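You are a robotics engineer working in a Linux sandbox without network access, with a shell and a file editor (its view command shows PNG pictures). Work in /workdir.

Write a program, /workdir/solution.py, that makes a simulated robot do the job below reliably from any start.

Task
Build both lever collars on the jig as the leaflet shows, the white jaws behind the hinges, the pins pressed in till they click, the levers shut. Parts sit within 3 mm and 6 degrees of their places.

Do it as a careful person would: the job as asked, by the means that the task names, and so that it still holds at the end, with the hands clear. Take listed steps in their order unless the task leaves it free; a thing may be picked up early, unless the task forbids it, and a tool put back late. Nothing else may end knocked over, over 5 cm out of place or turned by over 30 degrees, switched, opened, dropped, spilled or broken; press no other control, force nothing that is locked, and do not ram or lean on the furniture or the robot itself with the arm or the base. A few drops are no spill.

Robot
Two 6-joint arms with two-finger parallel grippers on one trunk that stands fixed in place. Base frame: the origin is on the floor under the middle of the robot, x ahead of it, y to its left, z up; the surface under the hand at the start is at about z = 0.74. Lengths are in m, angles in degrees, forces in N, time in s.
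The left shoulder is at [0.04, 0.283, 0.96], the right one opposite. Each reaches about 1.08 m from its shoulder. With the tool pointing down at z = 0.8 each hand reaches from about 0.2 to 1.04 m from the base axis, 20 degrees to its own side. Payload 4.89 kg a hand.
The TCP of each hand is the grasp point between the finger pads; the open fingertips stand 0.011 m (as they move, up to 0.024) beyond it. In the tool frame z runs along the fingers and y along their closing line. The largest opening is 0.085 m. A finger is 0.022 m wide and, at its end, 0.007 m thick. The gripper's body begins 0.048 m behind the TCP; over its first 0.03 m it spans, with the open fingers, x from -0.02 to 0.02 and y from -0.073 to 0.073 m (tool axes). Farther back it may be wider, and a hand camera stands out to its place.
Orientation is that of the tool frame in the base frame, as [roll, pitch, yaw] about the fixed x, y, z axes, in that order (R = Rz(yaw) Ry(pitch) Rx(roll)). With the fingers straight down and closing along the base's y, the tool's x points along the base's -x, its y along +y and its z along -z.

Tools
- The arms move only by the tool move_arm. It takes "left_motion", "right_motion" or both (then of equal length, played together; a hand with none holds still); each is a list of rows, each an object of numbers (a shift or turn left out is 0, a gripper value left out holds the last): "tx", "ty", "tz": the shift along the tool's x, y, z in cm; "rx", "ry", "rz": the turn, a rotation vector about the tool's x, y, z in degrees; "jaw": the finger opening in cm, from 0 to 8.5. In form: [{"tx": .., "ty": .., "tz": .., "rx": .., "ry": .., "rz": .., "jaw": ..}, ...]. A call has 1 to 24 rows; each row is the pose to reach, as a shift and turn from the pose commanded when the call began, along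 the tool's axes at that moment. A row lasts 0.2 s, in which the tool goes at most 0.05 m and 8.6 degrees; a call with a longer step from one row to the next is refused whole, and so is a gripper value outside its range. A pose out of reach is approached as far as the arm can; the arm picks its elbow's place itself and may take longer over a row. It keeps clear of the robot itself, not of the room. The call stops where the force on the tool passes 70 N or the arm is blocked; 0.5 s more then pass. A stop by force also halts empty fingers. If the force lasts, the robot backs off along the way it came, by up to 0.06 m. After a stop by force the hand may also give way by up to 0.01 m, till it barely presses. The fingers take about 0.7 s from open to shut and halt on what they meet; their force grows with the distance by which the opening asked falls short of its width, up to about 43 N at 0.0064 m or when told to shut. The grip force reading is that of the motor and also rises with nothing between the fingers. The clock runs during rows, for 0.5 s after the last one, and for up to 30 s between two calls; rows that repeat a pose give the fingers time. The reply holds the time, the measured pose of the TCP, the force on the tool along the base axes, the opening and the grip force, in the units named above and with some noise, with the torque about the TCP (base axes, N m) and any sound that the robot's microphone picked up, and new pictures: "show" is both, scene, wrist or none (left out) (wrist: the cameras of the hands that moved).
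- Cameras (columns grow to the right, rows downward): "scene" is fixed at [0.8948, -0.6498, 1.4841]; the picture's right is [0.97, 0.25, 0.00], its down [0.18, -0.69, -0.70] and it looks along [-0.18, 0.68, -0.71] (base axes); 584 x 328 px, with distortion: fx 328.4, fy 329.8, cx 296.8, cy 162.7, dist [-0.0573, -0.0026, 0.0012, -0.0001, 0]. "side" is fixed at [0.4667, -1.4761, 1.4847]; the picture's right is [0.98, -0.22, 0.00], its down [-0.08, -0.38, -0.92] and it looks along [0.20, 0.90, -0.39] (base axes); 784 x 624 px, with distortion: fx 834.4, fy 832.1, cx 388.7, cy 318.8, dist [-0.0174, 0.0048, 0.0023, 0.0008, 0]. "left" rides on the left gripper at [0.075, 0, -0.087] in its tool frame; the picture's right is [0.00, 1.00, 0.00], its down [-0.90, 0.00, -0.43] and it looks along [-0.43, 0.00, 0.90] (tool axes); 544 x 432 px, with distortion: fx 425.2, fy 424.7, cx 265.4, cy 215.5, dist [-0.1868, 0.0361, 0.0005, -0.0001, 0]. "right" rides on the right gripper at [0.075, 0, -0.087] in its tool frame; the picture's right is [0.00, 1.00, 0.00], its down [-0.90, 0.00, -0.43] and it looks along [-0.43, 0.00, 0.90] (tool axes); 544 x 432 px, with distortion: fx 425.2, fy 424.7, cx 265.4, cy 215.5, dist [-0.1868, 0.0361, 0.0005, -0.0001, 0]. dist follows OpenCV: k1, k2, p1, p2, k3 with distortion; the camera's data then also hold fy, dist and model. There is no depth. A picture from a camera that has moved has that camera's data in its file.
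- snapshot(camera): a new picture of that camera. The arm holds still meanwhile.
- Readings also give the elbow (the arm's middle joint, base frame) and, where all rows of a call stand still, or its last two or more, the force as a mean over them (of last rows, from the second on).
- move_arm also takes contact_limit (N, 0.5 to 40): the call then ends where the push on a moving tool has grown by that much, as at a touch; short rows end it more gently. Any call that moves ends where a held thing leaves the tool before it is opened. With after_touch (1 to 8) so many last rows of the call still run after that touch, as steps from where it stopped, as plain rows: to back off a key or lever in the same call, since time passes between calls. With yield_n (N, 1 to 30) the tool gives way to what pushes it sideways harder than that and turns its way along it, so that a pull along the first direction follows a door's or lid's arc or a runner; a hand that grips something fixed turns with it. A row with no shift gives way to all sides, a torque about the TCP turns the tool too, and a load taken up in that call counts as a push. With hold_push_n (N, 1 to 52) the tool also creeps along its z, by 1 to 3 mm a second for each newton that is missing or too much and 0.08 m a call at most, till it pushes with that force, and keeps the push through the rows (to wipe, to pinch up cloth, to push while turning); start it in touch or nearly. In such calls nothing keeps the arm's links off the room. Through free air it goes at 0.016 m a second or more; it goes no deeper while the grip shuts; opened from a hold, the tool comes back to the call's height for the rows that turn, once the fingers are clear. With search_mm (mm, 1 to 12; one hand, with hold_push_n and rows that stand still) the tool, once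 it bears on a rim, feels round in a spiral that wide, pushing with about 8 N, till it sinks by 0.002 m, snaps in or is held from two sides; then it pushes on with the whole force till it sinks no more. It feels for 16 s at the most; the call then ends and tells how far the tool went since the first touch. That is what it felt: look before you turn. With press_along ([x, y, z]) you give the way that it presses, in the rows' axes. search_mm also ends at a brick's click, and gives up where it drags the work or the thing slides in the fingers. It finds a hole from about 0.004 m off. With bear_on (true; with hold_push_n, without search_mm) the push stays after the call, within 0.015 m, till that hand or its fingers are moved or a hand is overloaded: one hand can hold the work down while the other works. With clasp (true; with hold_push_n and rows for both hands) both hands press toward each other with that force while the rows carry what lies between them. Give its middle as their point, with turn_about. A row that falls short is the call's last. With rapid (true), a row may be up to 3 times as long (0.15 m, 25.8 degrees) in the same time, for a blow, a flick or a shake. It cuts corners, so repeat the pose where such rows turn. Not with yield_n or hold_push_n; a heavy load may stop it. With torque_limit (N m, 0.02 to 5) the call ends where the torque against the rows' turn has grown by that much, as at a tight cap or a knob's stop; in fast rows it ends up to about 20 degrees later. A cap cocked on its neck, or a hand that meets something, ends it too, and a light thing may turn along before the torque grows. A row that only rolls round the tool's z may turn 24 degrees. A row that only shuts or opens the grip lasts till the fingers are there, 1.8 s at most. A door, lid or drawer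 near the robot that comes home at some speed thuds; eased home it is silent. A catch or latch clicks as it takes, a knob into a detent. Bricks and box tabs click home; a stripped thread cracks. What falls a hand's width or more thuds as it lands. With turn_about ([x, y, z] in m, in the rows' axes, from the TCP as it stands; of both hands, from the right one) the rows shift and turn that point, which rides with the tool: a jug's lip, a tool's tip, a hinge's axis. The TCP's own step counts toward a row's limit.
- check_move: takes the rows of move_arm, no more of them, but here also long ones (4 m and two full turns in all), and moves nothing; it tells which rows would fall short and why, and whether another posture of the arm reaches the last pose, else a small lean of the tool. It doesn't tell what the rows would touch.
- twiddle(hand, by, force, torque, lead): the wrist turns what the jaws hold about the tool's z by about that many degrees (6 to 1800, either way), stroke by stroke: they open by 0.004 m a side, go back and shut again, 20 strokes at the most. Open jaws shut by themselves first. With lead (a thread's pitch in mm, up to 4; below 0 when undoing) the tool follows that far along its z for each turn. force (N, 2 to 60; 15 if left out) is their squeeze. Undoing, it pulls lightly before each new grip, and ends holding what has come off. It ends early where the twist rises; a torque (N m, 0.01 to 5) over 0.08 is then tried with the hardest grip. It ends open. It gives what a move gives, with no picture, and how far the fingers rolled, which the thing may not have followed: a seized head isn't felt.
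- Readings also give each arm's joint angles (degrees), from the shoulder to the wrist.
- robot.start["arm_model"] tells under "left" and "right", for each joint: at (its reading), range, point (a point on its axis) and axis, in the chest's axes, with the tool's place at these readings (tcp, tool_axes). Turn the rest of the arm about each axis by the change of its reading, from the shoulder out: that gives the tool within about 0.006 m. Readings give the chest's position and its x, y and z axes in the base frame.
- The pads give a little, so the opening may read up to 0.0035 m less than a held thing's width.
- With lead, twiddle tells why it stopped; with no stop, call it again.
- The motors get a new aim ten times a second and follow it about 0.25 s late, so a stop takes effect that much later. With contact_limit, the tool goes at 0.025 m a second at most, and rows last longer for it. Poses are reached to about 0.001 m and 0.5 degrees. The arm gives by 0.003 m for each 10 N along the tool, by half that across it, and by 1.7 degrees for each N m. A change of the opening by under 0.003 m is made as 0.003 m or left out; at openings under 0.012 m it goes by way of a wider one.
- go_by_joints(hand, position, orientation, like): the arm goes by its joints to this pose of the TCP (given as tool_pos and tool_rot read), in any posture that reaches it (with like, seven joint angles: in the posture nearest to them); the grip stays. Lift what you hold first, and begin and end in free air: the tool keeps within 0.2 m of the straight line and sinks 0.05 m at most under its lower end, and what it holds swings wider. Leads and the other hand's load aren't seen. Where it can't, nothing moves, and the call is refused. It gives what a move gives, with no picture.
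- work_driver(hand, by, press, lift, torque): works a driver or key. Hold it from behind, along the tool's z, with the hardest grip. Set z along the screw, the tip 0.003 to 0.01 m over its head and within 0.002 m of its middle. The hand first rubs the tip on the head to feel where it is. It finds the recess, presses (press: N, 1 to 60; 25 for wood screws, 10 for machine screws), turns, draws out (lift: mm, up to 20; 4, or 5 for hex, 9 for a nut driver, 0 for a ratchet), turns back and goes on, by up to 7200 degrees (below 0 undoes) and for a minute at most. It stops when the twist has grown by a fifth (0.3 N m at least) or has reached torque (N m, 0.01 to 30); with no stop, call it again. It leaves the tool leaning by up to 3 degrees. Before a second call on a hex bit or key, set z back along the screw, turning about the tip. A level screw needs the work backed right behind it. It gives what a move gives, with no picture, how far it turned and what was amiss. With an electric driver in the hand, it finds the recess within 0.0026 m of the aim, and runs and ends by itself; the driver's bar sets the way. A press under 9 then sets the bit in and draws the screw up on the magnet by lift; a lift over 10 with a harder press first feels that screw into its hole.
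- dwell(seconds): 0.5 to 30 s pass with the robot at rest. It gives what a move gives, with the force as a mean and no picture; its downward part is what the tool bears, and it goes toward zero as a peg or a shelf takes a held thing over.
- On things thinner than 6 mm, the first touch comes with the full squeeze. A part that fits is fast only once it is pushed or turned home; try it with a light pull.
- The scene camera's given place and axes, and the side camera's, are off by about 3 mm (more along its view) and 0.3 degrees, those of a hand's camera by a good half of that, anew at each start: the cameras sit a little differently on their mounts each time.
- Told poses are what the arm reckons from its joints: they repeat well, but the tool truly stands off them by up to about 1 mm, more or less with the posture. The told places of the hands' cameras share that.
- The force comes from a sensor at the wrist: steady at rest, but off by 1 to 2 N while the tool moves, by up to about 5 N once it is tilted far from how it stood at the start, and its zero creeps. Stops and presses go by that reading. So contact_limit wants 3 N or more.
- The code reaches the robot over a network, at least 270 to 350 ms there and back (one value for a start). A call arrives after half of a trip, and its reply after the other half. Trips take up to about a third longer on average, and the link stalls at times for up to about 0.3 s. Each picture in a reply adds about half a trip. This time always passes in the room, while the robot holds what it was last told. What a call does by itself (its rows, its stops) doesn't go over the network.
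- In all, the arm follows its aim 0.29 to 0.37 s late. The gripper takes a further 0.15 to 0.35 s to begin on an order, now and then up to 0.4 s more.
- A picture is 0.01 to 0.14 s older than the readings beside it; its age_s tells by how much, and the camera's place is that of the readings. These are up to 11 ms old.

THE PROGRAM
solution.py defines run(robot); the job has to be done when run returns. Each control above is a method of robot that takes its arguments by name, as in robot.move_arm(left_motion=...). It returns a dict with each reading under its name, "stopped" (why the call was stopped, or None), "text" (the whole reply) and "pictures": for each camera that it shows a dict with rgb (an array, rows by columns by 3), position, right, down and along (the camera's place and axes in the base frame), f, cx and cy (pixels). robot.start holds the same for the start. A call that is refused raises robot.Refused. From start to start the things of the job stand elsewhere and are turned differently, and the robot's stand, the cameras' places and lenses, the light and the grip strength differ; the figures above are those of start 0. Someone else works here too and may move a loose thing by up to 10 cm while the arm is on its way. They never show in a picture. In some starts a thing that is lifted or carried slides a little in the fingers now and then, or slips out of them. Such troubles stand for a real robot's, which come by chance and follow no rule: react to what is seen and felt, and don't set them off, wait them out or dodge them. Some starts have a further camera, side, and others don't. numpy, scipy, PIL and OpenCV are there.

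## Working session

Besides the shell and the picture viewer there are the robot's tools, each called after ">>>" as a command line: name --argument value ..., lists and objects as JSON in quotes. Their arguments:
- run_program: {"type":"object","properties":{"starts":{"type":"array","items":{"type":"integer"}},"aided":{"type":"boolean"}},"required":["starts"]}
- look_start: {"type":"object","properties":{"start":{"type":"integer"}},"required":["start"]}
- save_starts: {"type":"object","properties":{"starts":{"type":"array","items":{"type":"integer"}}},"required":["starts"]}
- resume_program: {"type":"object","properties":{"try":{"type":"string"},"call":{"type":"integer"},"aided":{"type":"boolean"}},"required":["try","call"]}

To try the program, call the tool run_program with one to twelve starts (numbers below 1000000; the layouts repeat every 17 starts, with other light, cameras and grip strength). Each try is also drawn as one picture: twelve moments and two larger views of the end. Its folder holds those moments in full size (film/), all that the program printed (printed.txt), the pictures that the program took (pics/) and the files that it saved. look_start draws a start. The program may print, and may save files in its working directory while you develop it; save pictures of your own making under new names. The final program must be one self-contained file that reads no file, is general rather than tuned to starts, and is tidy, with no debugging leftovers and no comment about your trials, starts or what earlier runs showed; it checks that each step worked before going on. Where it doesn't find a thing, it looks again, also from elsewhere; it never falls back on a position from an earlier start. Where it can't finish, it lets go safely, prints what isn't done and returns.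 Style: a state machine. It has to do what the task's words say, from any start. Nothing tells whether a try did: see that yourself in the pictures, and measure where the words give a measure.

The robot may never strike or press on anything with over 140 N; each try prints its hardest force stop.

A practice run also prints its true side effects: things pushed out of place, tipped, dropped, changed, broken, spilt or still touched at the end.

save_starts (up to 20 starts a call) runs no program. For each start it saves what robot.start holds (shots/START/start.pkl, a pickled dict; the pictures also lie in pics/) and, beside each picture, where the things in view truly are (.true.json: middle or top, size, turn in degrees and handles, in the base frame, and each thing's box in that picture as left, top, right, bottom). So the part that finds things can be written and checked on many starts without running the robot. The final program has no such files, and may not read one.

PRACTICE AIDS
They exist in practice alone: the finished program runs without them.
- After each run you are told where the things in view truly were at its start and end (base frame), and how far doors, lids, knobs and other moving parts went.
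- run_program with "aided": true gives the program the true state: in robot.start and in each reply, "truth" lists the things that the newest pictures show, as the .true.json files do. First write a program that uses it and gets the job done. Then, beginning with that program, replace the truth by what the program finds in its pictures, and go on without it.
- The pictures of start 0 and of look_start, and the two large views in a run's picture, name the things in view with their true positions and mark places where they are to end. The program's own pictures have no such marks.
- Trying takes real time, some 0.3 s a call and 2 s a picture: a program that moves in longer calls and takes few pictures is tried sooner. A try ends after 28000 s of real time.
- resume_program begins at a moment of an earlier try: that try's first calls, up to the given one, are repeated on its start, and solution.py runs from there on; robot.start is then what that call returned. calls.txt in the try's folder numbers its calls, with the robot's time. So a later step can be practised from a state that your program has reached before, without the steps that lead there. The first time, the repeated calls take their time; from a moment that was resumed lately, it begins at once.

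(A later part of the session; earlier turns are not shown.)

```bash
cd /workdir; cat src/g_plan.py; cat dev/t11.py; cat dev/t8.py
```

```text
# ----------------------------------------------------------------------------
# Planning: which hand takes a part how, and from where to look.
# ----------------------------------------------------------------------------

OPEN_GRIPPER, SHUT_GRIPPER = Gripper(85, 85), Gripper(0, 0)
REGRASP = 7.0    # the cost of setting a part down and taking it anew


def effort(hand, tools, gripper, relief):
    """A cost for each of these tool poses: low if easy and clear, infinite if out of reach or in collision."""
    lean = np.degrees(np.arccos(np.clip(-tools[:, 2, 2], -1, 1)))
    cost = np.where((lean < 76) & (np.abs(tools[:, 2, 1]) < 0.42), (lean / 28) ** 2, np.inf)
    rows = np.flatnonzero(np.isfinite(cost))
    posture = Posture(hand, tools[rows])
    cost[rows] += np.maximum(posture.strain, Posture(hand, shift(z=55) @ tools[rows]).strain)
    cost[rows[relief.rise(posture.joints, 60) > -62]] = np.inf
    for points, margins in ((gripper.fingers, ((0, 0.4, np.inf), (2, 0.4, 2.0), (5, 2.0, 0.7))),
                            (gripper.body, ((7, 3.0, np.inf), (7, 12.0, 1.0)))):
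        rows = np.flatnonzero(np.isfinite(cost))
        for chunk in np.array_split(rows, len(rows) // 1500 + 1):
            placed = carried(tools[chunk], points)
            for sideways, above, penalty in margins:
                cost[chunk[relief.rise(placed, sideways) > -above]] += penalty
    return cost


def easiest(hands, tools, gripper, relief, extra=0.0):
    """The hand that takes one of these poses most easily, and which one.  `tools` may be paths of poses."""
    tools = np.asarray(tools).reshape(len(tools), -1, 4, 4)
    costs = np.array([np.max([effort(hand, T, gripper, relief) for T in tools.swapaxes(0, 1)], 0) + extra + hand.parked
                      + np.abs(Posture(hand, tools[:, 0]).roll - Posture(hand, hand.aim).roll) / 200 for hand in hands])
    h, k = np.unravel_index(costs.argmin(), costs.shape)
    if not np.isfinite(costs[h, k]):
        raise Trouble("no hand can get there")
    return hands[h], k


def vantage(hands, world, points, distance, earlier=()):
    """A hand and its pose for a clear look at these points, from another side than the earlier views."""
    target, tools, extra = points.mean(0), [], []
    for yaw, tilt in itertools.product(range(-180, 180, 20), (0, -15, 15, 30)):
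        tool = turn(Z, yaw) @ turn(Y, -tilt) @ DOWN
        camera = tool @ CAMERA
        sight = camera[:3, :3] @ unit((0, -0.08, 1))
        eye = target - distance * sight
        others = [t for t in world.things() if t.gap(points).min() > -1] if len(points) > 1 else []
        hidden = cast(others, eye, unit(points - eye))[0] < np.linalg.norm(points - eye, axis=1) - 3
        seen = sum(np.exp(-(angle_between(sight, target - view.at[:3, 3]) / 35) ** 2) for view in earlier)
        tools.append(pose(eye - camera[:3, 3]) @ tool)
        extra.append(6 * hidden.mean() + 4 * seen)
    hand, k = easiest(hands, tools, OPEN_GRIPPER, Relief(world), np.array(extra))
    return hand, tools[k]


def free_spots(world, relief, kind, near):
    """A few places on the board with room for a part, spread out and near these points."""
    x, y = 130 - 0.7 * kind.radius, 350 - kind.radius
    grid = apply(world.board.at, spread_over((-x, -y, 0), (x, y, 0), (13, 41, 1)))
    cramped = sum(relief.rise(grid[:, None], int(kind.radius) + room) > 1 for room in (4, 18, 32))
    costs = np.where(cramped == 3, np.inf, cramped) + sum(np.linalg.norm(grid - point, axis=1) for point in near) / 200
    spots = []
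    for k in np.argsort(costs):
        if np.isfinite(costs[k]) and len(spots) < 5 and all(np.linalg.norm(grid[k] - s) > 70 for s, _ in spots):
            spots.append((grid[k], costs[k]))
    return spots


class Leg:
    """The cheapest next move of a part toward its seat: there, or to a place where it is taken anew.

    `stations` are the poses of the part, near its seat, at which the gripper must be clear.  `spin` turns
    the part onto itself at the start, `goal_spin` at the goal; `via` is None if the move ends at the seat.
    """

    def __init__(self, world, hands, part, stations, relay=False, whim=0.0):
        self.part, self.kind, self.relief = part, part.kind, Relief(world, part)
        self.ways = [(hand, grip, *grasps) for grip in part.kind.grips if relay or grip.exact
                     for grasps in [self.grasps(grip, relay)] for hand in hands]
        columns = [(hand, grip, tool) for hand, grip, tools, _ in self.ways for tool in tools]
        grasp = np.concatenate([costs + 0.5 * hand.parked for hand, _, _, costs in self.ways])
        grasp += whim * np.random.default_rng().random(len(grasp))
        exact = np.array([grip.exact for _, grip, _ in columns])
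        start, spins = self.efforts([part.at], np.isfinite(grasp))
        goal, goal_spins = self.efforts(stations, exact & (np.isfinite(start) | relay))
        onward, vias = goal, [None] * len(goal)
        if relay:
            onward, vias = self.relays(world, grasp, goal, stations[0])
        k = np.argmin(start + grasp + onward)
        self.cost, self.via = (start + grasp + onward)[k], vias[k]
        self.hand, self.grip, self.tool = columns[k]
        self.spin, self.goal_spin = part.kind.alike[spins[k]], part.kind.alike[goal_spins[k]]

    def grasps(self, grip, relay):
        """The grip's grasps, with those that suit the part as it lies now or at a stop, and their costs."""
        lowest = max(self.kind.alike, key=lambda spin: -(self.part.at @ spin)[2, 0])
        tools = [grip.nominal, grip.lifted(self.part.at @ lowest, self.relief.rise)]
        if relay:
            tools += [grip.lifted(rest, lambda points: -points[..., 2].min(-1)) for rest in self.kind.rests[:self.kind.likely]]
        return grip.rated(np.concatenate(tools))

    def efforts(self, poses, wanted):
        """For each wanted grasp: the effort to hold the part at all these poses, and the best turn onto itself."""
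        alike = np.array(self.kind.alike)
        costs, first = np.full((len(alike), len(wanted)), np.inf), 0
        for hand, grip, tools, _ in self.ways:
            rows = np.flatnonzero(wanted[first:first + len(tools)])
            spun = (alike[:, None] @ tools[rows]).reshape(-1, 4, 4)
            worst = np.max([effort(hand, at @ spun, grip.gripper, self.relief) for at in poses], 0)
            costs[:, first + rows] = worst.reshape(len(alike), -1)
            first += len(tools)
        return costs.min(0), costs.argmin(0)

    def relays(self, world, grasp, goal, seat):
        """For each grasp: the least cost from taking the part so to its seat, with up to two stops, and the first stop."""
        stops, fares = [], []
        for spot, cost in free_spots(world, self.relief, self.kind, (self.part.middle, seat[:3, 3])):
            for rest, yaw in itertools.product(self.kind.rests[:self.kind.likely], range(0, 360, 30)):
                stops.append(pose(spot) @ turn(Z, yaw) @ rest)
                fares.append(REGRASP + cost)
        if not stops:
            return goal, [None] * len(goal)
        there, spins = map(np.array, zip(*[self.efforts([at], np.isfinite(grasp)) for at in stops]))
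        onward = goal
        for _ in range(2):
            through = there + (np.array(fares) + (there + grasp + onward).min(1))[:, None]
            onward = np.minimum(goal, through.min(0))
        return onward, [None if goal[k] <= through[m, k] else stops[m] @ self.kind.alike[spins[m, k]]
                        for k, m in enumerate(through.argmin(0))]
import sys; sys.path.insert(0,'dev')
src=open('dev/t8.py').read().split('for jx,jy in')[0]; exec(src)
np.set_printoptions(precision=1,suppress=True,linewidth=200)
def why(hand,T,gripper,relief):
    P=Posture(hand,T)
    return f"lean {angle_between(T[:3,2],-Z):.0f} strain {float(P.strain):.1f}/{float(Posture(hand,shift(z=55)@T).strain):.1f} roll {float(P.roll):.0f} joints {relief.rise(P.joints,60):.0f} fing {relief.rise(carried(T,gripper.fingers),0):.1f} body {relief.rise(carried(T,gripper.body),7):.1f}"
if __name__=='__main__':
  J,W=world(727,-70); B=W.board.at
  for k in (0,1):
    r=Part(RING,J.steps[k].seat); W.parts.append(r); J.steps[k].part=r
  for k in (10,11): W.parts.append(Part(LEVER,J.steps[k].seat@LEVER_OPEN))
  print(PIN.rests[0])
  l=Part(PIN,B@shift(90,-100)@turn(Z,0)@PIN.rests[0]); W.parts.append(l)
  rel=Relief(W,l); g=PIN.grips[0]
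  lowest = max(PIN.alike, key=lambda spin: -(l.at @ spin)[2, 0])
  t=g.lifted(l.at@lowest,rel.rise); print(len(t)); t,c=g.rated(t); print(len(t))
  for T,cc in list(zip(t,c))[::3]:
    print(f'{cc:.1f}',why(J.right,l.at@lowest@T,g.gripper,rel),'|',why(J.right,J.steps[13].stations(l)[0]@T,g.gripper,rel))
  W.parts.remove(l)
  for rest in (1,2):
    l=Part(LEVER,B@shift(70,230)@turn(Z,30)@LEVER.rests[rest]); rel=Relief(W)
    for g in LEVER.grips[3:]:
      t=g.lifted(l.at,rel.rise); n=len(t); t,c=g.rated(t); print('rest',rest,'width',g.width,n,len(t), 'nominal ok',len(g.rated(g.nominal)[0]))
      for T,cc in list(zip(t,c))[::9]:
        print(f'{cc:.1f}',why(J.left,l.at@T,g.gripper,rel),'|',why(J.left,B@shift(70,230)@LEVER.rests[0]@T,g.gripper,rel))
# offline planner scenarios
import sys; sys.path.insert(0,'dev')
from lib import *
g=load(*SRC); globals().update(g)
np.set_printoptions(precision=0,suppress=True)
class Rb: start=pickle.load(open('shots/0/start.pkl','rb'))
def world(jx,jy):
    J=Job(Rb); W=J.world=World(shift(jx,jy,766)); J.steps=leaflet(W.jig)
    for k,pl in enumerate(RACK_PLACES): W.parts.append(Part(JAW if k in (0,6) else PAD, W.board.at@pl))
    for x,y in HOLDERS: W.parts.append(Part(PIN, W.board.at@shift(x,y)))
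    return J,W
def show(J,step,part,tag):
    t=time.time(); J.step=step; step.part=None
    J.loose=lambda k:[part] if part else [p for p in J.world.parts if p.kind is k and not p.base]
    for _ in range(4):
        try: J.plan()
        except Trouble as e: print(tag,e); return
        L=J.leg; T=L.part.at@L.spin@L.tool; G=(step.stations(L.part)[0]@L.goal_spin if L.via is None else L.via)@L.tool
        print(f'{tag:14s}{L.hand.name:6s}cost {L.cost:.1f} grip {L.kind.grips.index(L.grip)} lean {angle_between(T[:3,2],-Z):.0f}->{angle_between(G[:3,2],-Z):.0f} roll {float(Posture(L.hand,T).roll):.0f}->{float(Posture(L.hand,G).roll):.0f} tip {(T@shift(z=fingertip(L.grip.width)))[:3,3]} via {None if L.via is None else (L.via[:3,3],L.via[2,:3].round(1))} {time.time()-t:.1f}s')
        if L.via is None: break
        L.part.at=L.via; part=L.part; tag='   then'; t=time.time()
for jx,jy in ((727,-70),(827,-20),(677,-120)):
    print('=== jig',jx,jy)
    J,W=world(jx,jy); B=W.board.at
    for k,(p,yaw) in enumerate((((-60,190),120),((-110,330),-10))):
        r=Part(RING,B@shift(*p)@turn(Z,yaw)); W.parts.append(r); show(J,J.steps[k],r,'ring')
        r.at=J.steps[k].seat; r.ride(W.jig); J.steps[k].part=r
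    for k in range(2,10):
        show(J,J.steps[k],None,J.steps[k].name[:14]); p=J.leg.part; p.at=J.steps[k].seat; p.ride(J.steps[k].base); J.steps[k].part=p
    for rest,yaw in ((0,0),(0,90),(0,180),(0,-90),(1,30),(1,200),(2,100),(2,-60)):
        l=Part(LEVER,B@shift(70,230)@turn(Z,yaw)@LEVER.rests[rest]); W.parts.append(l); show(J,J.steps[10+(yaw>50)],l,f'lever {rest} {yaw}'); W.parts.remove(l)
    for k in (10,11):
        l=Part(LEVER,J.steps[k].seat@LEVER_OPEN); W.parts.append(l); l.ride(J.steps[k].base)
    show(J,J.steps[12],None,'pin')
    for yaw,p in ((0,(75,-230)),(90,(30,-200)),(180,(75,-230)),(-60,(50,-235))):
        l=Part(PIN,B@shift(*p)@turn(Z,yaw)@PIN.rests[0]); W.parts.append(l); show(J,J.steps[13],l,f'pin lying {yaw}'); W.parts.remove(l)
    for rest,yaw in ((1,0),(2,100)):
        l=Part(PAD,B@shift(70,-100)@turn(Z,yaw)@PAD.rests[rest]); W.parts.append(l); show(J,J.steps[5],l,f'pad lying {rest}'); W.parts.remove(l)
```

```bash
cd /workdir; sed -n 1,345p src/h_job.py
```

```text
# ----------------------------------------------------------------------------
# The job, as a state machine.
# ----------------------------------------------------------------------------

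LEVER_OPEN = turn(Z, -12)                        # how a lever stands until it is pinned
LEVER_BESIDE = shift(0.5, 19.5) @ turn(Z, -38)   # on the rib, before it slides between the lugs
# Heights over the seat: where a part enters, where it is surely in, where it is let go; and a step of search.
ENTRIES = {RING: (5, 2.7, -2, 1.4), PAD: (31, 25, 17, 0.7), JAW: (31, 25, 17, 0.7), PIN: (35, 25, 17, 1.3)}
SEARCH_PATTERN = np.r_[[(0, 0), (0, 0)], circle(1, 4), circle(1.7, 6, 45)]
SLIDE_GAPS = (0.55, 0.9, 0.3, 0.55, 1.2)         # between a sliding lever and the rib, try by try
PRESS_FORCES = {PIN: (15, 25, 35, 45, 52, 52), PAD: (8, 20), JAW: (8, 20)}
TRIES_PER_STEP, MOST_TROUBLES = 10, 60


def note(*words):
    print(*words)


def raised(T, level):
    return shift(z=max(level - T[2, 3], 0)) @ T


def levelled(T, onto):
    """The pose T with the height and the tilt of `onto`."""
    return onto @ nudge(difference(onto, T) * (1, 1, 0, 0, 0, 1))


class Step:
    """One item of the leaflet: a part of some kind goes to its seat on the jig or on the ring of an earlier step.

    `after` are the steps that must be done first.  A step that `shuts` an earlier one turns that one's lever home.
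    """

    def __init__(self, name, kind, local, on, after=(), shuts=None):
        self.name, self.kind, self.local, self.on, self.after, self.shuts = name, kind, local, on, after, shuts
        self.part, self.done, self.failures = None, False, 0

    @property
    def base(self):
        return self.on.part if isinstance(self.on, Step) else self.on

    @property
    def seat(self):
        return self.base.at @ self.local

    def error(self, at):
        """Shift and turn from the seat to a part's pose."""
        return min((difference(self.seat, at @ spin) for spin in self.kind.alike), key=lambda v: np.abs(v[3:]).sum())

    def engaged(self, part):
        """Whether the part is in its seat already, so that it is to be set right there."""
        v = self.error(part.at)
        aside, above, tilt = {RING: (3, 2.5, 6), LEVER: (14, 3.5, 10), PIN: (2.5, 32, 9)}.get(self.kind, (2.5, 26, 9))
        return np.hypot(*v[:2]) < aside and -3.5 < v[2] < above and np.hypot(*v[3:5]) < tilt and -70 < v[5] < 15

    def sits(self):
        """Whether a ring or a lever is where the step is to bring it."""
        v = self.error(self.part.at)
        if self.kind is LEVER:
            return abs(v[5] - 0.5) < 2.2 if self.shuts else np.hypot(*v[:2]) < 1.3 and -26 < v[5] < 4
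        return np.hypot(*v[:2]) < 2.4 and abs(v[5]) < 3

    def stations(self, part):
        if self.kind is LEVER:
            return [self.seat @ LEVER_OPEN] + [self.seat @ LEVER_BESIDE] * (not self.engaged(part))
        return [self.seat @ shift(z=max(ENTRIES[self.kind][2], 0))]


def leaflet(jig):
    rings = [Step(f"ring {k + 1}", RING, boss, jig) for k, boss in enumerate(BOSSES)]
    jaws = [Step(f"jaw in {ring.name}", JAW, SLOTS[0], ring, [ring]) for ring in rings]
    pads = [Step(f"pad {k} in {ring.name}", PAD, SLOTS[k], ring, [ring]) for ring in rings for k in (1, 2, 3)]
    levers = [Step(f"lever of {ring.name}", LEVER, HINGE @ shift(z=LEDGE_HEIGHT), ring, [ring]) for ring in rings]
    pins = [Step(f"pin of {lever.on.name}", PIN, HINGE @ shift(z=1), lever.on, [lever.on, lever]) for lever in levers]
    shuts = [Step(f"shutting the {lever.name}", LEVER, lever.local, lever.on, [lever.on, lever, pin], lever)
             for lever, pin in zip(levers, pins)]
    return rings + jaws + pads + levers + pins + shuts


class Job:
    """Each state is a method that returns the next one."""

    def __init__(self, robot):
        self.link = Link(robot)
        self.hands = self.left, self.right = Hand(self.link, "left"), Hand(self.link, "right")
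        self.world = self.step = self.leg = self.held = self.picked_at = self.origin = None
        self.hand, self.steps, self.troubles, self.inspections = self.right, [], 0, 0

    def run(self):
        state = self.find_jig
        while state:
            try:
                state = state()
            except (Trouble, self.link.robot.Refused) as trouble:
                note("trouble:", trouble)
                self.troubles += 1
                if self.step:
                    self.step.failures += 1
                state = self.recover if self.troubles < MOST_TROUBLES + 5 else None
        undone = [step.name for step in self.steps if not step.done]
        print("not done: " + ", ".join(undone or ["the whole job"]) if undone or not self.steps else "both collars are built")

    # -- moving and looking ---------------------------------------------------

    def go(self, *goals, **options):
        stopped = self.hand.move(*goals, **options)
        self.check_hold(stopped)
        if stopped:
            raise Trouble(stopped)

    def feel(self, *goals, limit=4.0, step=2.0):
        """Goes slowly through the goals.  Tells whether a touch ended the move."""
        stopped = self.hand.move(*goals, step=step, swing=2.5, contact_limit=limit)
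        self.check_hold(stopped)
        return bool(stopped)

    def check_hold(self, stopped):
        part = self.held
        if part and (self.hand.opening < self.leg.grip.width - 3.5 or "left the tool" in (stopped or "")):
            self.held = None
            part.ride(None)
            if np.hypot(*self.step.error(part.at)[:2]) < 15:
                self.step.part = part    # it may have fallen into its seat
            else:
                part.lose(glimpsed=False)
            raise Trouble(f"the {part.kind.name} has left the fingers")

    def tool_for(self, at):
        """The tool's pose with the held part at this pose."""
        return at @ inv(self.held.local)

    def clear_level(self, tools, jaw=None):
        """The lowest height of the tool at which it passes over everything with these poses."""
        gripper = Gripper(*sorted((self.hand.opening, self.hand.opening if jaw is None else jaw)))
        points = np.r_[gripper.fingers, gripper.body]
        if self.held:
            points = np.r_[points, apply(self.held.local, self.held.kind.skin[::3])]
        relief, tools = Relief(self.world, self.held), np.array(tools)
        placed = carried(tools, points)
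        rise = np.maximum(relief.rise(placed, 10) + (14 if self.held else 9),
                          relief.rise(Posture(self.hand, tools).joints, 60) + 65)
        if apart(tools[0], tools[-1])[0] > 40:    # things may have been moved meanwhile
            rise = np.maximum(rise, self.world.board.at[2, 3] + 50 - placed[..., 2].min(-1))
        return (tools[:, 2, 3] + rise).max()

    def travel(self, goal, jaw=None):
        """Rises as far as needed, crosses over, and comes down to the goal."""
        hand = self.hand
        level = self.clear_level([hand.aim] + hand.between(hand.aim, goal, 10, 4), jaw) if self.world else 950
        if level > hand.aim[2, 3] + 1:
            self.go(raised(hand.aim, level), step=25)
        for _ in range(3):
            self.go(raised(goal, level), jaw=jaw, step=30 if self.held else 45)
            if apart(hand.aim, raised(goal, level))[0] < 1.5:
                break
        if level > goal[2, 3] + 0.5:
            self.go(goal, step=15)
        hand.parked = False
        if np.any(np.array(apart(hand.aim, goal)) > (3, 1.5)):
            raise Trouble("the arm fell short")

    def park(self):
        if not self.hand.parked:
            self.travel(upright((520, 400 * self.hand.side, 1020)), 85)
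            self.hand.parked = True

    def use(self, hand):
        """Only one hand is over the work at a time."""
        if hand is not self.hand:
            self.park()
            self.hand = hand

    def views_of(self, points, distance, count, hands=None, earlier=()):
        """Looks at these points from several sides, all with one hand."""
        views = []
        for _ in range(count):
            hand, tool = vantage(hands or self.hands, self.world, np.reshape(points, (-1, 3)), distance, [*earlier, *views])
            self.use(hand)
            self.travel(tool, 85)
            views.append(hand.look())
            hands = [hand]
        return views

    def look_from_above(self, height=45):
        """Rises from where the tool is, opens the fingers and looks."""
        aim = self.hand.aim
        self.go(raised(aim, max(aim[2, 3] + height, self.clear_level([aim], 85))), step=15)
        return self.hand.look(85)

    def sight(self, part, views, spread, guess=None, **options):
        return Sighting(part.kind, part.at if guess is None else guess, views, self.world.things(part), spread, **options)

    def refresh_base(self, views):
        """Measures anew where the jig and the step's ring stand."""
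        jig, base = self.world.jig, self.step.base
        for part in dict.fromkeys((jig, base)):
            sighting = self.sight(part, views, (2, 2, 0.4, 0.05, 0.05, 0.5 if part is jig else 4), reaches=(12, 7, 4, 2.5, 2))
            if sighting.belief > 0.3:
                part.at = levelled(sighting.at, part.at)
            elif part is base and sighting.views:
                jig.lose()
                for step in self.step.after[:1]:
                    step.done = False
                raise Trouble(f"the {part.kind.name} is not where it was")

    def refresh_held(self, view):
        """Measures where the held part sits in the fingers; it may have slid down."""
        part, closing = self.held, self.hand.tool[:3, 1]
        level = unit(cross(closing, Z))
        turned = np.linalg.norm(cross(self.hand.tool[2, :3], self.picked_at[2, :3]))
        spread = (0.5 + turned, 0.3, 2, 0.2, 0.3 + turned, 1.0 if part.kind is LEVER else 0.3)
        tries = [self.sight(part, [view], spread, shift(z=-slide) @ part.at, reaches=(6, 3, 2), axes=np.c_[level, cross(Z, level), Z])
                 for slide in (0, 3.5, 7, 10.5)]
        best = max(tries, key=lambda s: s.belief - 0.008 * apart(s.at, part.at)[0])
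        if best.belief > 0.25:
            part.at = best.at

    def let_go(self):
        part, self.held = self.held, None
        part.ride(None)
        self.hand.grip(self.leg.grip.opening)

    # -- states: getting to know the work place -------------------------------

    def find_jig(self):
        """Looks for the jig in the first pictures, and then from above, sweeping the table if need be."""
        for hand in self.hands:
            self.hand = hand
            self.park()
        first = sight_jig([View(picture) for picture in self.link.robot.start["pictures"].values()])
        places = [(x, y) for x in (720, 860) for y in (-100, 150, -350, 400)]
        for x, y in ([first.at[:2, 3]] if first else []) + places:
            self.use(self.left if y > 100 else self.right)
            self.travel(upright((min(x - 110, 700), y, 1030)), 85)
            jig = sight_jig([self.hand.look()])
            if jig and jig.belief > 0.35 and jig.shown > 0.6:
                self.world = World(jig.at)
                self.steps = leaflet(self.world.jig)
                return self.survey
        return self.finish

    def survey(self):
        """Calibrates both hand cameras on the jig, and looks over both ends of the board."""
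        world, views = self.world, {}
        for hand in (self.right, self.left):
            hand.mount = np.zeros(6)
            near = self.views_of(apply(world.jig.at, (0, 25 * hand.side, 0)), 210, 3, [hand])
            hand.mount, world.jig.at, score = calibrate(near, world.jig.at, [])
            if score < 0.45:
                raise Trouble("the jig can't be measured")
            places = [(0, -245)] if hand is self.right else [(0, 210), (0, 370)]
            views[hand] = [view for x, y in places for view in self.views_of(apply(world.board.at, (x, y, 0)), 320, 2, [hand])]
        world.board.at = world.jig.at @ inv(JIG_ON_BOARD)
        board = self.sight(world.board, views[self.right] + views[self.left], (5, 5, 0.2, 0.02, 0.02, 2))
        world.board.at = board.at
        world.parts = []
        for place in RACK_PLACES:
            self.add([PAD, JAW], world.board.at @ place, views[self.right], (1.5, 4, 0.3, 0.05, 0.05, 2))
        for x, y in HOLDERS:
            self.add([PIN], world.board.at @ shift(x, y), views[self.right], (1, 1, 0.3, 0.05, 0.05, 0.05))
        for kind, count, home in ((RING, 2, (0, 290)), (LEVER, 2, (0, 290)), (JAW, 2, (-56, -245)), (PAD, 6, (-56, -245)),
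                                  (PIN, 2, (50, -235))):
            for _ in range(count - sum(part.kind is kind for part in world.parts)):
                part = Part(kind, world.board.at @ shift(*home), known=False)
                world.parts.append(part)
                sighting = search(world, kind, views[self.left], part.middle, 250) if home[1] > 0 else None
                if sighting:
                    part.at, part.known = sighting.at, sighting.belief > 0.5 and sighting.at[2, 2] > 0.999
                    part.glimpsed = True
        return self.locate

    def add(self, kinds, at, views, spread):
        """Takes note of the part that stands at this place of a rack or holder, if one does."""
        best = max((Sighting(kind, at, views, self.world.things(), spread, (5, 3, 2)) for kind in kinds), key=lambda s: s.belief)
        if best.belief > 0.2:
            self.world.parts.append(Part(best.kind, best.at))

    def locate(self):
        """Finds the jig and every part whose place isn't known."""
        world = self.world
        if not world.jig.known:
            self.find_jig_again()
        for part in list(world.parts):
            if not part.known and not self.hunt(part):
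                note(f"a {part.kind.name} can't be found")
                world.parts.remove(part)
        return self.choose

    def find_jig_again(self):
        """Looks for the jig, with all that is on it, where it was and wherever something blue is seen."""
        world, jig, earlier = self.world, self.world.jig, []
        last = jig.at
        for distance in (300, 380, 450):
            views = self.views_of(last[:3, 3], distance, 2, earlier=earlier)
            earlier += views
            for guess in [last] + [levelled(at, last) for view in views for at in jig_guesses(view)]:
                jig.at = guess
                riders = [part for part in world.parts if part.base]
                sighting = Sighting(JIG, guess, views, riders, (15, 15, 0.3, 0.05, 0.05, 8), (14, 9, 5, 3))
                if sighting.belief > 0.4 and sighting.shown > 0.5:
                    jig.at, jig.known = levelled(sighting.at, last), True
                    return
            jig.at = last
        raise Trouble("the jig can't be seen")

    def hunt(self, part):
        """Looks for a part ever farther from where it was, and makes sure of it from close by."""
        world, kind, last = self.world, part.kind, part.middle * (1, 1, 0) + (0, 0, self.world.board.at[2, 3])
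        far = 340 if kind in (RING, LEVER) else 270
        around = [last + 170 * flat(angle) for angle in range(90, 450, 60)]
        board = sorted(apply(world.board.at, spread_over((-80, -400, 0), (80, 400, 0), (2, 5, 1))),
                       key=lambda p: np.linalg.norm(p - last))
        if part.glimpsed and self.examine(part):
            return True
        earlier = []
        for centre in [last, last] + [p for p in around + board if world.in_work_area(p)]:
            try:
                views = self.views_of(centre, far, 2, earlier=earlier[-2:])
            except Trouble:
                continue
            earlier += views
            sighting = search(world, kind, views, centre, 0.5 * far)
            if sighting:
                part.at = sighting.at
                if self.examine(part):
                    return True
        return False

    def examine(self, part):
        part.glimpsed = False
        points = apply(part.at, part.kind.skin[::len(part.kind.skin) // 25])
        views = self.views_of(points, 150 + part.kind.radius, 3)
        sighting = search(self.world, part.kind, views, part.middle, 25)
        if sighting:
            part.at, part.known = sighting.at, True
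        return part.known

    # -- states: fitting one part ---------------------------------------------

    def choose(self):
        """Takes the next step of the leaflet that can be done."""
        def possible(step):
            return (not step.done and step.failures < TRIES_PER_STEP and all(s.done for s in step.after)
```

```bash
cd /workdir; sed -n 345,690p src/h_job.py
```

```text
            return (not step.done and step.failures < TRIES_PER_STEP and all(s.done for s in step.after)
                    and (step.shuts or step.part or self.loose(step.kind)))

        self.step = step = next(filter(possible, self.steps), None)
        if not step:
            return self.inspect
        note("step:", step.name)
        if step.shuts:
            step.part = step.shuts.part
            return self.shut
        step.part = step.part or next(filter(step.engaged, self.loose(step.kind)), None)
        return self.check_again if step.part else self.plan

    def loose(self, kind):
        return [p for p in self.world.parts if p.kind is kind and not any(step.part is p for step in self.steps)]

    def plan(self):
        step = self.step
        parts = [step.part] if step.part else self.loose(step.kind)
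        whim = 0.7 * max(step.failures - 1, 0)
        legs = [Leg(self.world, self.hands, part, step.stations(part), whim=whim) for part in parts]
        self.leg = min(legs, key=lambda leg: leg.cost + np.linalg.norm(leg.part.middle - step.seat[:3, 3]) / 300)
        if self.leg.cost > REGRASP + 4 and not step.engaged(self.leg.part):
            self.leg = min((Leg(self.world, self.hands, part, step.stations(part), True, whim) for part in parts[:2]),
                           key=lambda leg: leg.cost)
        if not np.isfinite(self.leg.cost):
            self.leg.part.lose()
            raise Trouble(f"no way to take the {step.kind.name}")
        return self.approach

    def approach(self):
        """Hovers over the part and measures its place once more."""
        leg, part = self.leg, self.leg.part
        self.use(leg.hand)
        tool = part.at @ leg.spin @ leg.tool
        self.travel(raised(tool, max(tool[2, 3] + 50, self.clear_level([tool], 85))), 85)
        views, spread = [self.hand.look()], (2, 2, 0.3, 0.2, 0.2, 0.05 if part.kind is PIN and part.at[2, 2] > 0.99 else 4)
        sighting = self.sight(part, views, spread, reaches=(10, 6, 3, 2))
        if part.kind in (PAD, JAW):
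            turned = self.sight(part, views, spread, sighting.at @ part.kind.rivals[0], reaches=(4, 2))
            sighting = turned if turned.belief > sighting.belief + 0.15 and abs(part.at[2, 2]) > 0.9 else sighting
        if sighting.belief < 0.25:
            part.lose(glimpsed=False)
            raise Trouble(f"the {part.kind.name} is not where it was")
        change, part.at = apart(part.at, sighting.at), sighting.at
        return self.pick if change[0] < 4 and change[1] < 10 else self.plan

    def pick(self):
        leg, part, hand = self.leg, self.leg.part, self.hand
        tool = part.at @ leg.spin @ leg.tool
        closing = tool[:3, 1]
        up = unit(Z - closing * closing[2])
        top = np.max(apply(part.at, part.shape.corners) @ up)
        over = max(top - apply(tool, leg.grip.gripper.fingers).dot(up).min() + 4, 8)
        self.go(pose(up * max(hand.aim[2, 3] - tool[2, 3], over)) @ tool, jaw=leg.grip.opening)
        touched = self.feel(pose(up * over) @ tool, limit=5, step=5) or self.feel(tool, step=3)
        if touched and apart(hand.tool, tool)[0] < 2.5:
            self.go(shift(z=0.7) @ hand.tool)
        elif touched:
            part.lose()
            raise Trouble(f"the fingers met something on the way to the {part.kind.name}")
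        if abs(hand.grip(0) - leg.grip.width) > 3:
            hand.grip(leg.grip.opening)
            part.lose()
            raise Trouble(f"the fingers missed the {part.kind.name}")
        part.at = part.at @ leg.spin
        self.held, self.picked_at, self.origin = part, hand.tool, part.at
        part.ride(hand)
        part.local[1, 3] = inv(leg.tool)[1, 3]
        if part is self.step.part:
            return self.align
        return self.set_down if leg.via is not None else self.slide_in if part.kind is LEVER else self.insert

    def set_down(self):
        """Stands the part where it can be taken in a better way."""
        part, via = self.held, self.leg.via
        self.travel(self.tool_for(shift(z=14) @ via))
        self.refresh_held(self.hand.look())
        self.go(self.tool_for(shift(z=8) @ via))
        if self.feel(self.tool_for(shift(z=-4) @ via), limit=3.5, step=1.5):
            self.go(shift(z=0.3) @ self.hand.tool)
        self.let_go()
        self.step.failures += 0.5
        sighting = self.sight(part, [self.look_from_above()], UPRIGHT, via, reaches=(12, 7, 4, 2))
        part.at = sighting.at
        if sighting.belief < 0.45:
            part.lose()
        return self.locate

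    def insert(self):
        """Lowers a ring, pad, jaw or pin straight into its seat, trying round about if it is blocked."""
        step, part = self.step, self.held
        mouth, inside, release, pitch = ENTRIES[part.kind]

        def tool_at(height, offset=(0, 0)):
            return self.tool_for(step.seat @ shift(*offset, height) @ self.leg.goal_spin)

        self.travel(tool_at(mouth + 12))
        for attempt, offset in enumerate(pitch * SEARCH_PATTERN):
            if attempt in (0, 1, 6):
                view = self.hand.look()
                self.refresh_base([view])
                self.refresh_held(view)
            self.go(tool_at(mouth + 4, offset), step=8)
            touched = self.feel(tool_at(release, offset), limit=5)
            height = step.error(part.at)[2]
            if height < inside:
                break
            if touched and abs(height - mouth) < 3:
                part.at = shift(z=mouth - height) @ part.at
            self.go(tool_at(mouth + 4, offset), step=8)
        else:
            for earlier in step.after:
                earlier.done = False
            raise Trouble(f"the {part.kind.name} doesn't go in")
        if touched and part.kind is RING:
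            self.go(shift(z=0.3) @ self.hand.tool)
        self.let_go()
        step.part = part
        return self.check

    def slide_in(self):
        """Stands a lever's barrel on the rib, which is as high as the lower lug, and slides it between the lugs."""
        step, part = self.step, self.held

        def tool_at(place, height):
            return self.tool_for(step.seat @ shift(z=height) @ place)

        outside = shift(8, 6) @ LEVER_BESIDE
        way = [LEVER_BESIDE @ nudge(t * difference(LEVER_BESIDE, LEVER_OPEN)) for t in np.linspace(0, 1, 4)]
        self.travel(tool_at(outside, 6))
        for gap in SLIDE_GAPS:
            view = self.hand.look()
            self.refresh_base([view])
            self.refresh_held(view)
            self.go(tool_at(outside, 4.5), tool_at(LEVER_BESIDE, 4.5), step=5)
            if self.feel(tool_at(LEVER_BESIDE, -3.5), limit=3.5, step=0.8):
                part.at = shift(z=-step.error(part.at)[2]) @ part.at
                self.go(tool_at(LEVER_BESIDE, gap))
                path = [tool_at(place, gap) for place in way]
                self.feel(*path[1:], limit=3.5)
                self.refresh_base([self.hand.look()])
                if np.hypot(*step.error(part.at)[:2]) < 4:
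                    return self.align
                self.feel(path[0], limit=6)
            self.go(tool_at(outside, 6), step=5)
        raise Trouble("the lever doesn't go between the lugs")

    def align(self):
        """Sets a held ring right on its boss, or a held lever under the pin's hole, and lets it go."""
        step, part = self.step, self.held
        goal = LEVER_OPEN if part.kind is LEVER else np.eye(4)
        if part is step.part:
            view = self.hand.look()
            self.refresh_base([view])
            self.refresh_held(view)
        for _ in range(3):
            now = levelled(part.at, step.seat)
            if np.all(np.array(apart(now, step.seat @ goal)) < (0.6, 1.5)):
                break
            self.feel(step.seat @ goal @ inv(now) @ self.hand.tool, limit=3.5, step=1)
            self.refresh_base([self.hand.look()])
        self.let_go()
        step.part = part
        return self.check

    # -- states: checking, pressing, shutting ---------------------------------

    def measure(self, step, views):
        """Tells whether a step's part is seen in its seat, and takes note of how it lies there."""
        part, at = step.part, step.seat
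        if part.kind in (PAD, JAW):
            others = self.world.things(part)
            seen = any(slot_filled(Thing(part.shape, at @ shift(-play)), views, others) for play in (0, 1.5))
        elif part.kind is PIN:
            best = max((self.sight(part, views, (0.5, 0.5, 2, 1, 1, 0.05), at @ shift(z=height), reaches=(5, 3, 2))
                        for height in range(0, 31, 6)), key=lambda s: s.belief)
            seen, at = best.belief > 0.25, best.at
        else:
            guesses = [at @ turn(Z, -angle) for angle in (0, 12, 24, 36)] if step.shuts else [levelled(part.at, at)]
            play = 0.5 if step.shuts else 2
            best = max((self.sight(part, views, (play, play, 0.3, 0.3, 0.3, 5), guess, reaches=(10, 6, 3, 2))
                        for guess in guesses), key=lambda s: s.belief)
            seen, at = best.belief > 0.25, levelled(best.at, at)
        if seen:
            part.at = at
            part.ride(step.base)
        return seen

    def check(self):
        """Looks at the part that has just been let go."""
        views = [self.look_from_above()]
        self.refresh_base(views)
        return self.verdict if self.measure(self.step, views) else self.check_again

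    def check_again(self):
        """Looks at the step's seat from two sides."""
        step, part = self.step, self.step.part
        skin = part.kind.skin[part.kind.skin[:, 2] > part.kind.skin[:, 2].max() - 1]
        views = self.views_of(apply(step.seat, skin[::len(skin) // 12]), 190, 2)
        self.refresh_base(views)
        if self.measure(step, views) and step.engaged(part):
            return self.verdict
        if step.shuts:
            raise Trouble("the pinned lever can't be seen")
        self.give_up_on(part)

    def give_up_on(self, part):
        """A part is not in its seat after all, and has to be found and fitted anew."""
        for step in self.steps:
            if step.part is part:
                step.part, step.done = None, False
        part.ride(None)
        part.lose(glimpsed=False)
        raise Trouble(f"the {part.kind.name} is not in its seat")

    def verdict(self):
        step = self.step
        if step.kind in PRESS_FORCES:
            return self.press
        step.done = step.sits()
        step.failures += not step.done
        if step.done or step.failures >= TRIES_PER_STEP:
            return self.choose
        return self.shut if step.shuts else self.plan

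    def press(self):
        """Feels with the closed fingertips how far a pin, pad or jaw is in, and presses it home."""
        step, part, is_pin = self.step, self.step.part, self.step.kind is PIN
        top = step.seat @ shift(z=part.shape.corners[:, 2].max() + fingertip(0))
        tools = np.array([top @ turn(Z, yaw) @ DOWN for yaw in range(0, 360, 30 if is_pin else 180)])
        hand, k = easiest(self.hands, shift(z=3) @ tools, SHUT_GRIPPER, Relief(self.world, part))
        self.use(hand)
        home, clicked = tools[k], False
        self.travel(shift(z=36 if is_pin else 24) @ home, 0)
        hand.grip(0)
        touched = self.feel(shift(z=-4 if is_pin else 1.2) @ home, step=3)
        for force in PRESS_FORCES[part.kind]:
            if clicked or not touched or (not is_pin and hand.tool[2, 3] < home[2, 3] + 1.8):
                break
            clicked = "heard" in hand.play([hand.aim] * 8, hold_push_n=force)["text"]
        proud = hand.tool[2, 3] - home[2, 3]
        self.go(shift(z=25 if touched else 5) @ hand.aim, step=12)
        if is_pin and not touched:
            self.give_up_on(part)
        if proud > 2 and not clicked:
            raise Trouble(f"the {part.kind.name} doesn't go home")
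        part.at, step.done = step.seat, is_pin
        return self.choose if is_pin else self.square

    def square(self):
        """Pushes a pad or jaw flat against the back of its slot with the side of the closed fingers."""
        step = self.step
        turned = pose(axes=(inv(step.seat) @ self.hand.aim)[:3, :3])
        against = step.seat @ shift(-3.2 - 11, 0, 8 + fingertip(0)) @ turned
        before = pose(-7 * step.seat[:3, 0]) @ against
        self.go(raised(before, self.hand.aim[2, 3]), step=10)
        if not self.feel(before, step=4):
            self.feel(against, limit=3, step=1.5)
        self.go(raised(before, self.hand.aim[2, 3]), shift(z=35) @ before, step=10)
        step.done = True
        return self.choose

    def shut(self):
        """Swings a pinned lever home with the side of the closed fingers."""
        step, part = self.step, self.step.part

        def sweep(side, margin=7):
            """The tool's poses on the way, with its x along or against the lever's outward normal."""
            finger = shift(-28.5, 50.6, 12) @ turn(Z, 37) @ shift(11, 0, fingertip(0)) @ turn(Z, 90 + 90 * side) @ DOWN
            angles = np.linspace(min(step.error(part.at)[5], 0) - margin, 1 + step.failures * 0.7, 5)
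            return [step.seat @ turn(Z, angle) @ finger for angle in angles]

        hand, k = easiest(self.hands, [sweep(side) for side in (1, -1)], SHUT_GRIPPER, Relief(self.world, part))
        self.use(hand)
        self.travel(shift(z=50) @ sweep((1, -1)[k])[0], 85)
        views = [hand.look()]
        self.refresh_base(views)
        if not self.measure(step, views):
            return self.check_again
        path = sweep((1, -1)[k])
        self.go(shift(z=50) @ path[0], jaw=0)
        hand.grip(0)
        if self.feel(path[0], step=4):
            raise Trouble("the fingers met something beside the lever")
        self.feel(*path[1:], limit=3.5)
        self.go(path[1], step=5)
        return self.check

    def inspect(self):
        """Looks both collars over, and takes up again what is amiss."""
        self.inspections += 1
        if self.inspections > 3:
            return self.finish
        amiss = []
        for ring in (step for step in self.steps if step.kind is RING and step.done):
            self.step = ring
            views = self.views_of(apply(ring.seat, (15, 10, 25)), 220, 3)
            self.refresh_base(views)
            amiss += [step for step in self.steps if ring in (step, step.on) and step.done
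                      and (step.kind is not LEVER or step.shuts)
                      and not (self.measure(step, views) and (step.kind in PRESS_FORCES or step.sits()))]
        for step in amiss:
            note("amiss:", step.name)
            step.done = False
        return self.choose if amiss else self.finish

    # -- states: getting out of trouble, and ending ---------------------------

    def recover(self):
        """Frees the hand: a held part is left in its seat, or put back, or lowered where it is."""
        part, hand = self.held, self.hand
        hand.aim = hand.tool
        if part and not self.step.engaged(part):
            if self.leg.via is not self.origin:
                self.leg.via = self.origin
                return self.set_down
            self.feel(shift(z=self.world.table - apply(part.at, part.shape.corners)[:, 2].min()) @ hand.aim, step=4)
        if part:
            self.let_go()
            part.lose()
        if self.world:
            self.go(raised(hand.aim, self.clear_level([hand.aim], 85)), step=12)
        if self.troubles >= MOST_TROUBLES:
            return self.finish
        return self.find_jig if not self.world else self.locate if self.world.parts else self.survey

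    def finish(self):
        self.step = None
        for hand in (self.hand, *self.hands):
            self.hand = hand
            self.park()


def run(robot):
    Job(robot).run()
```

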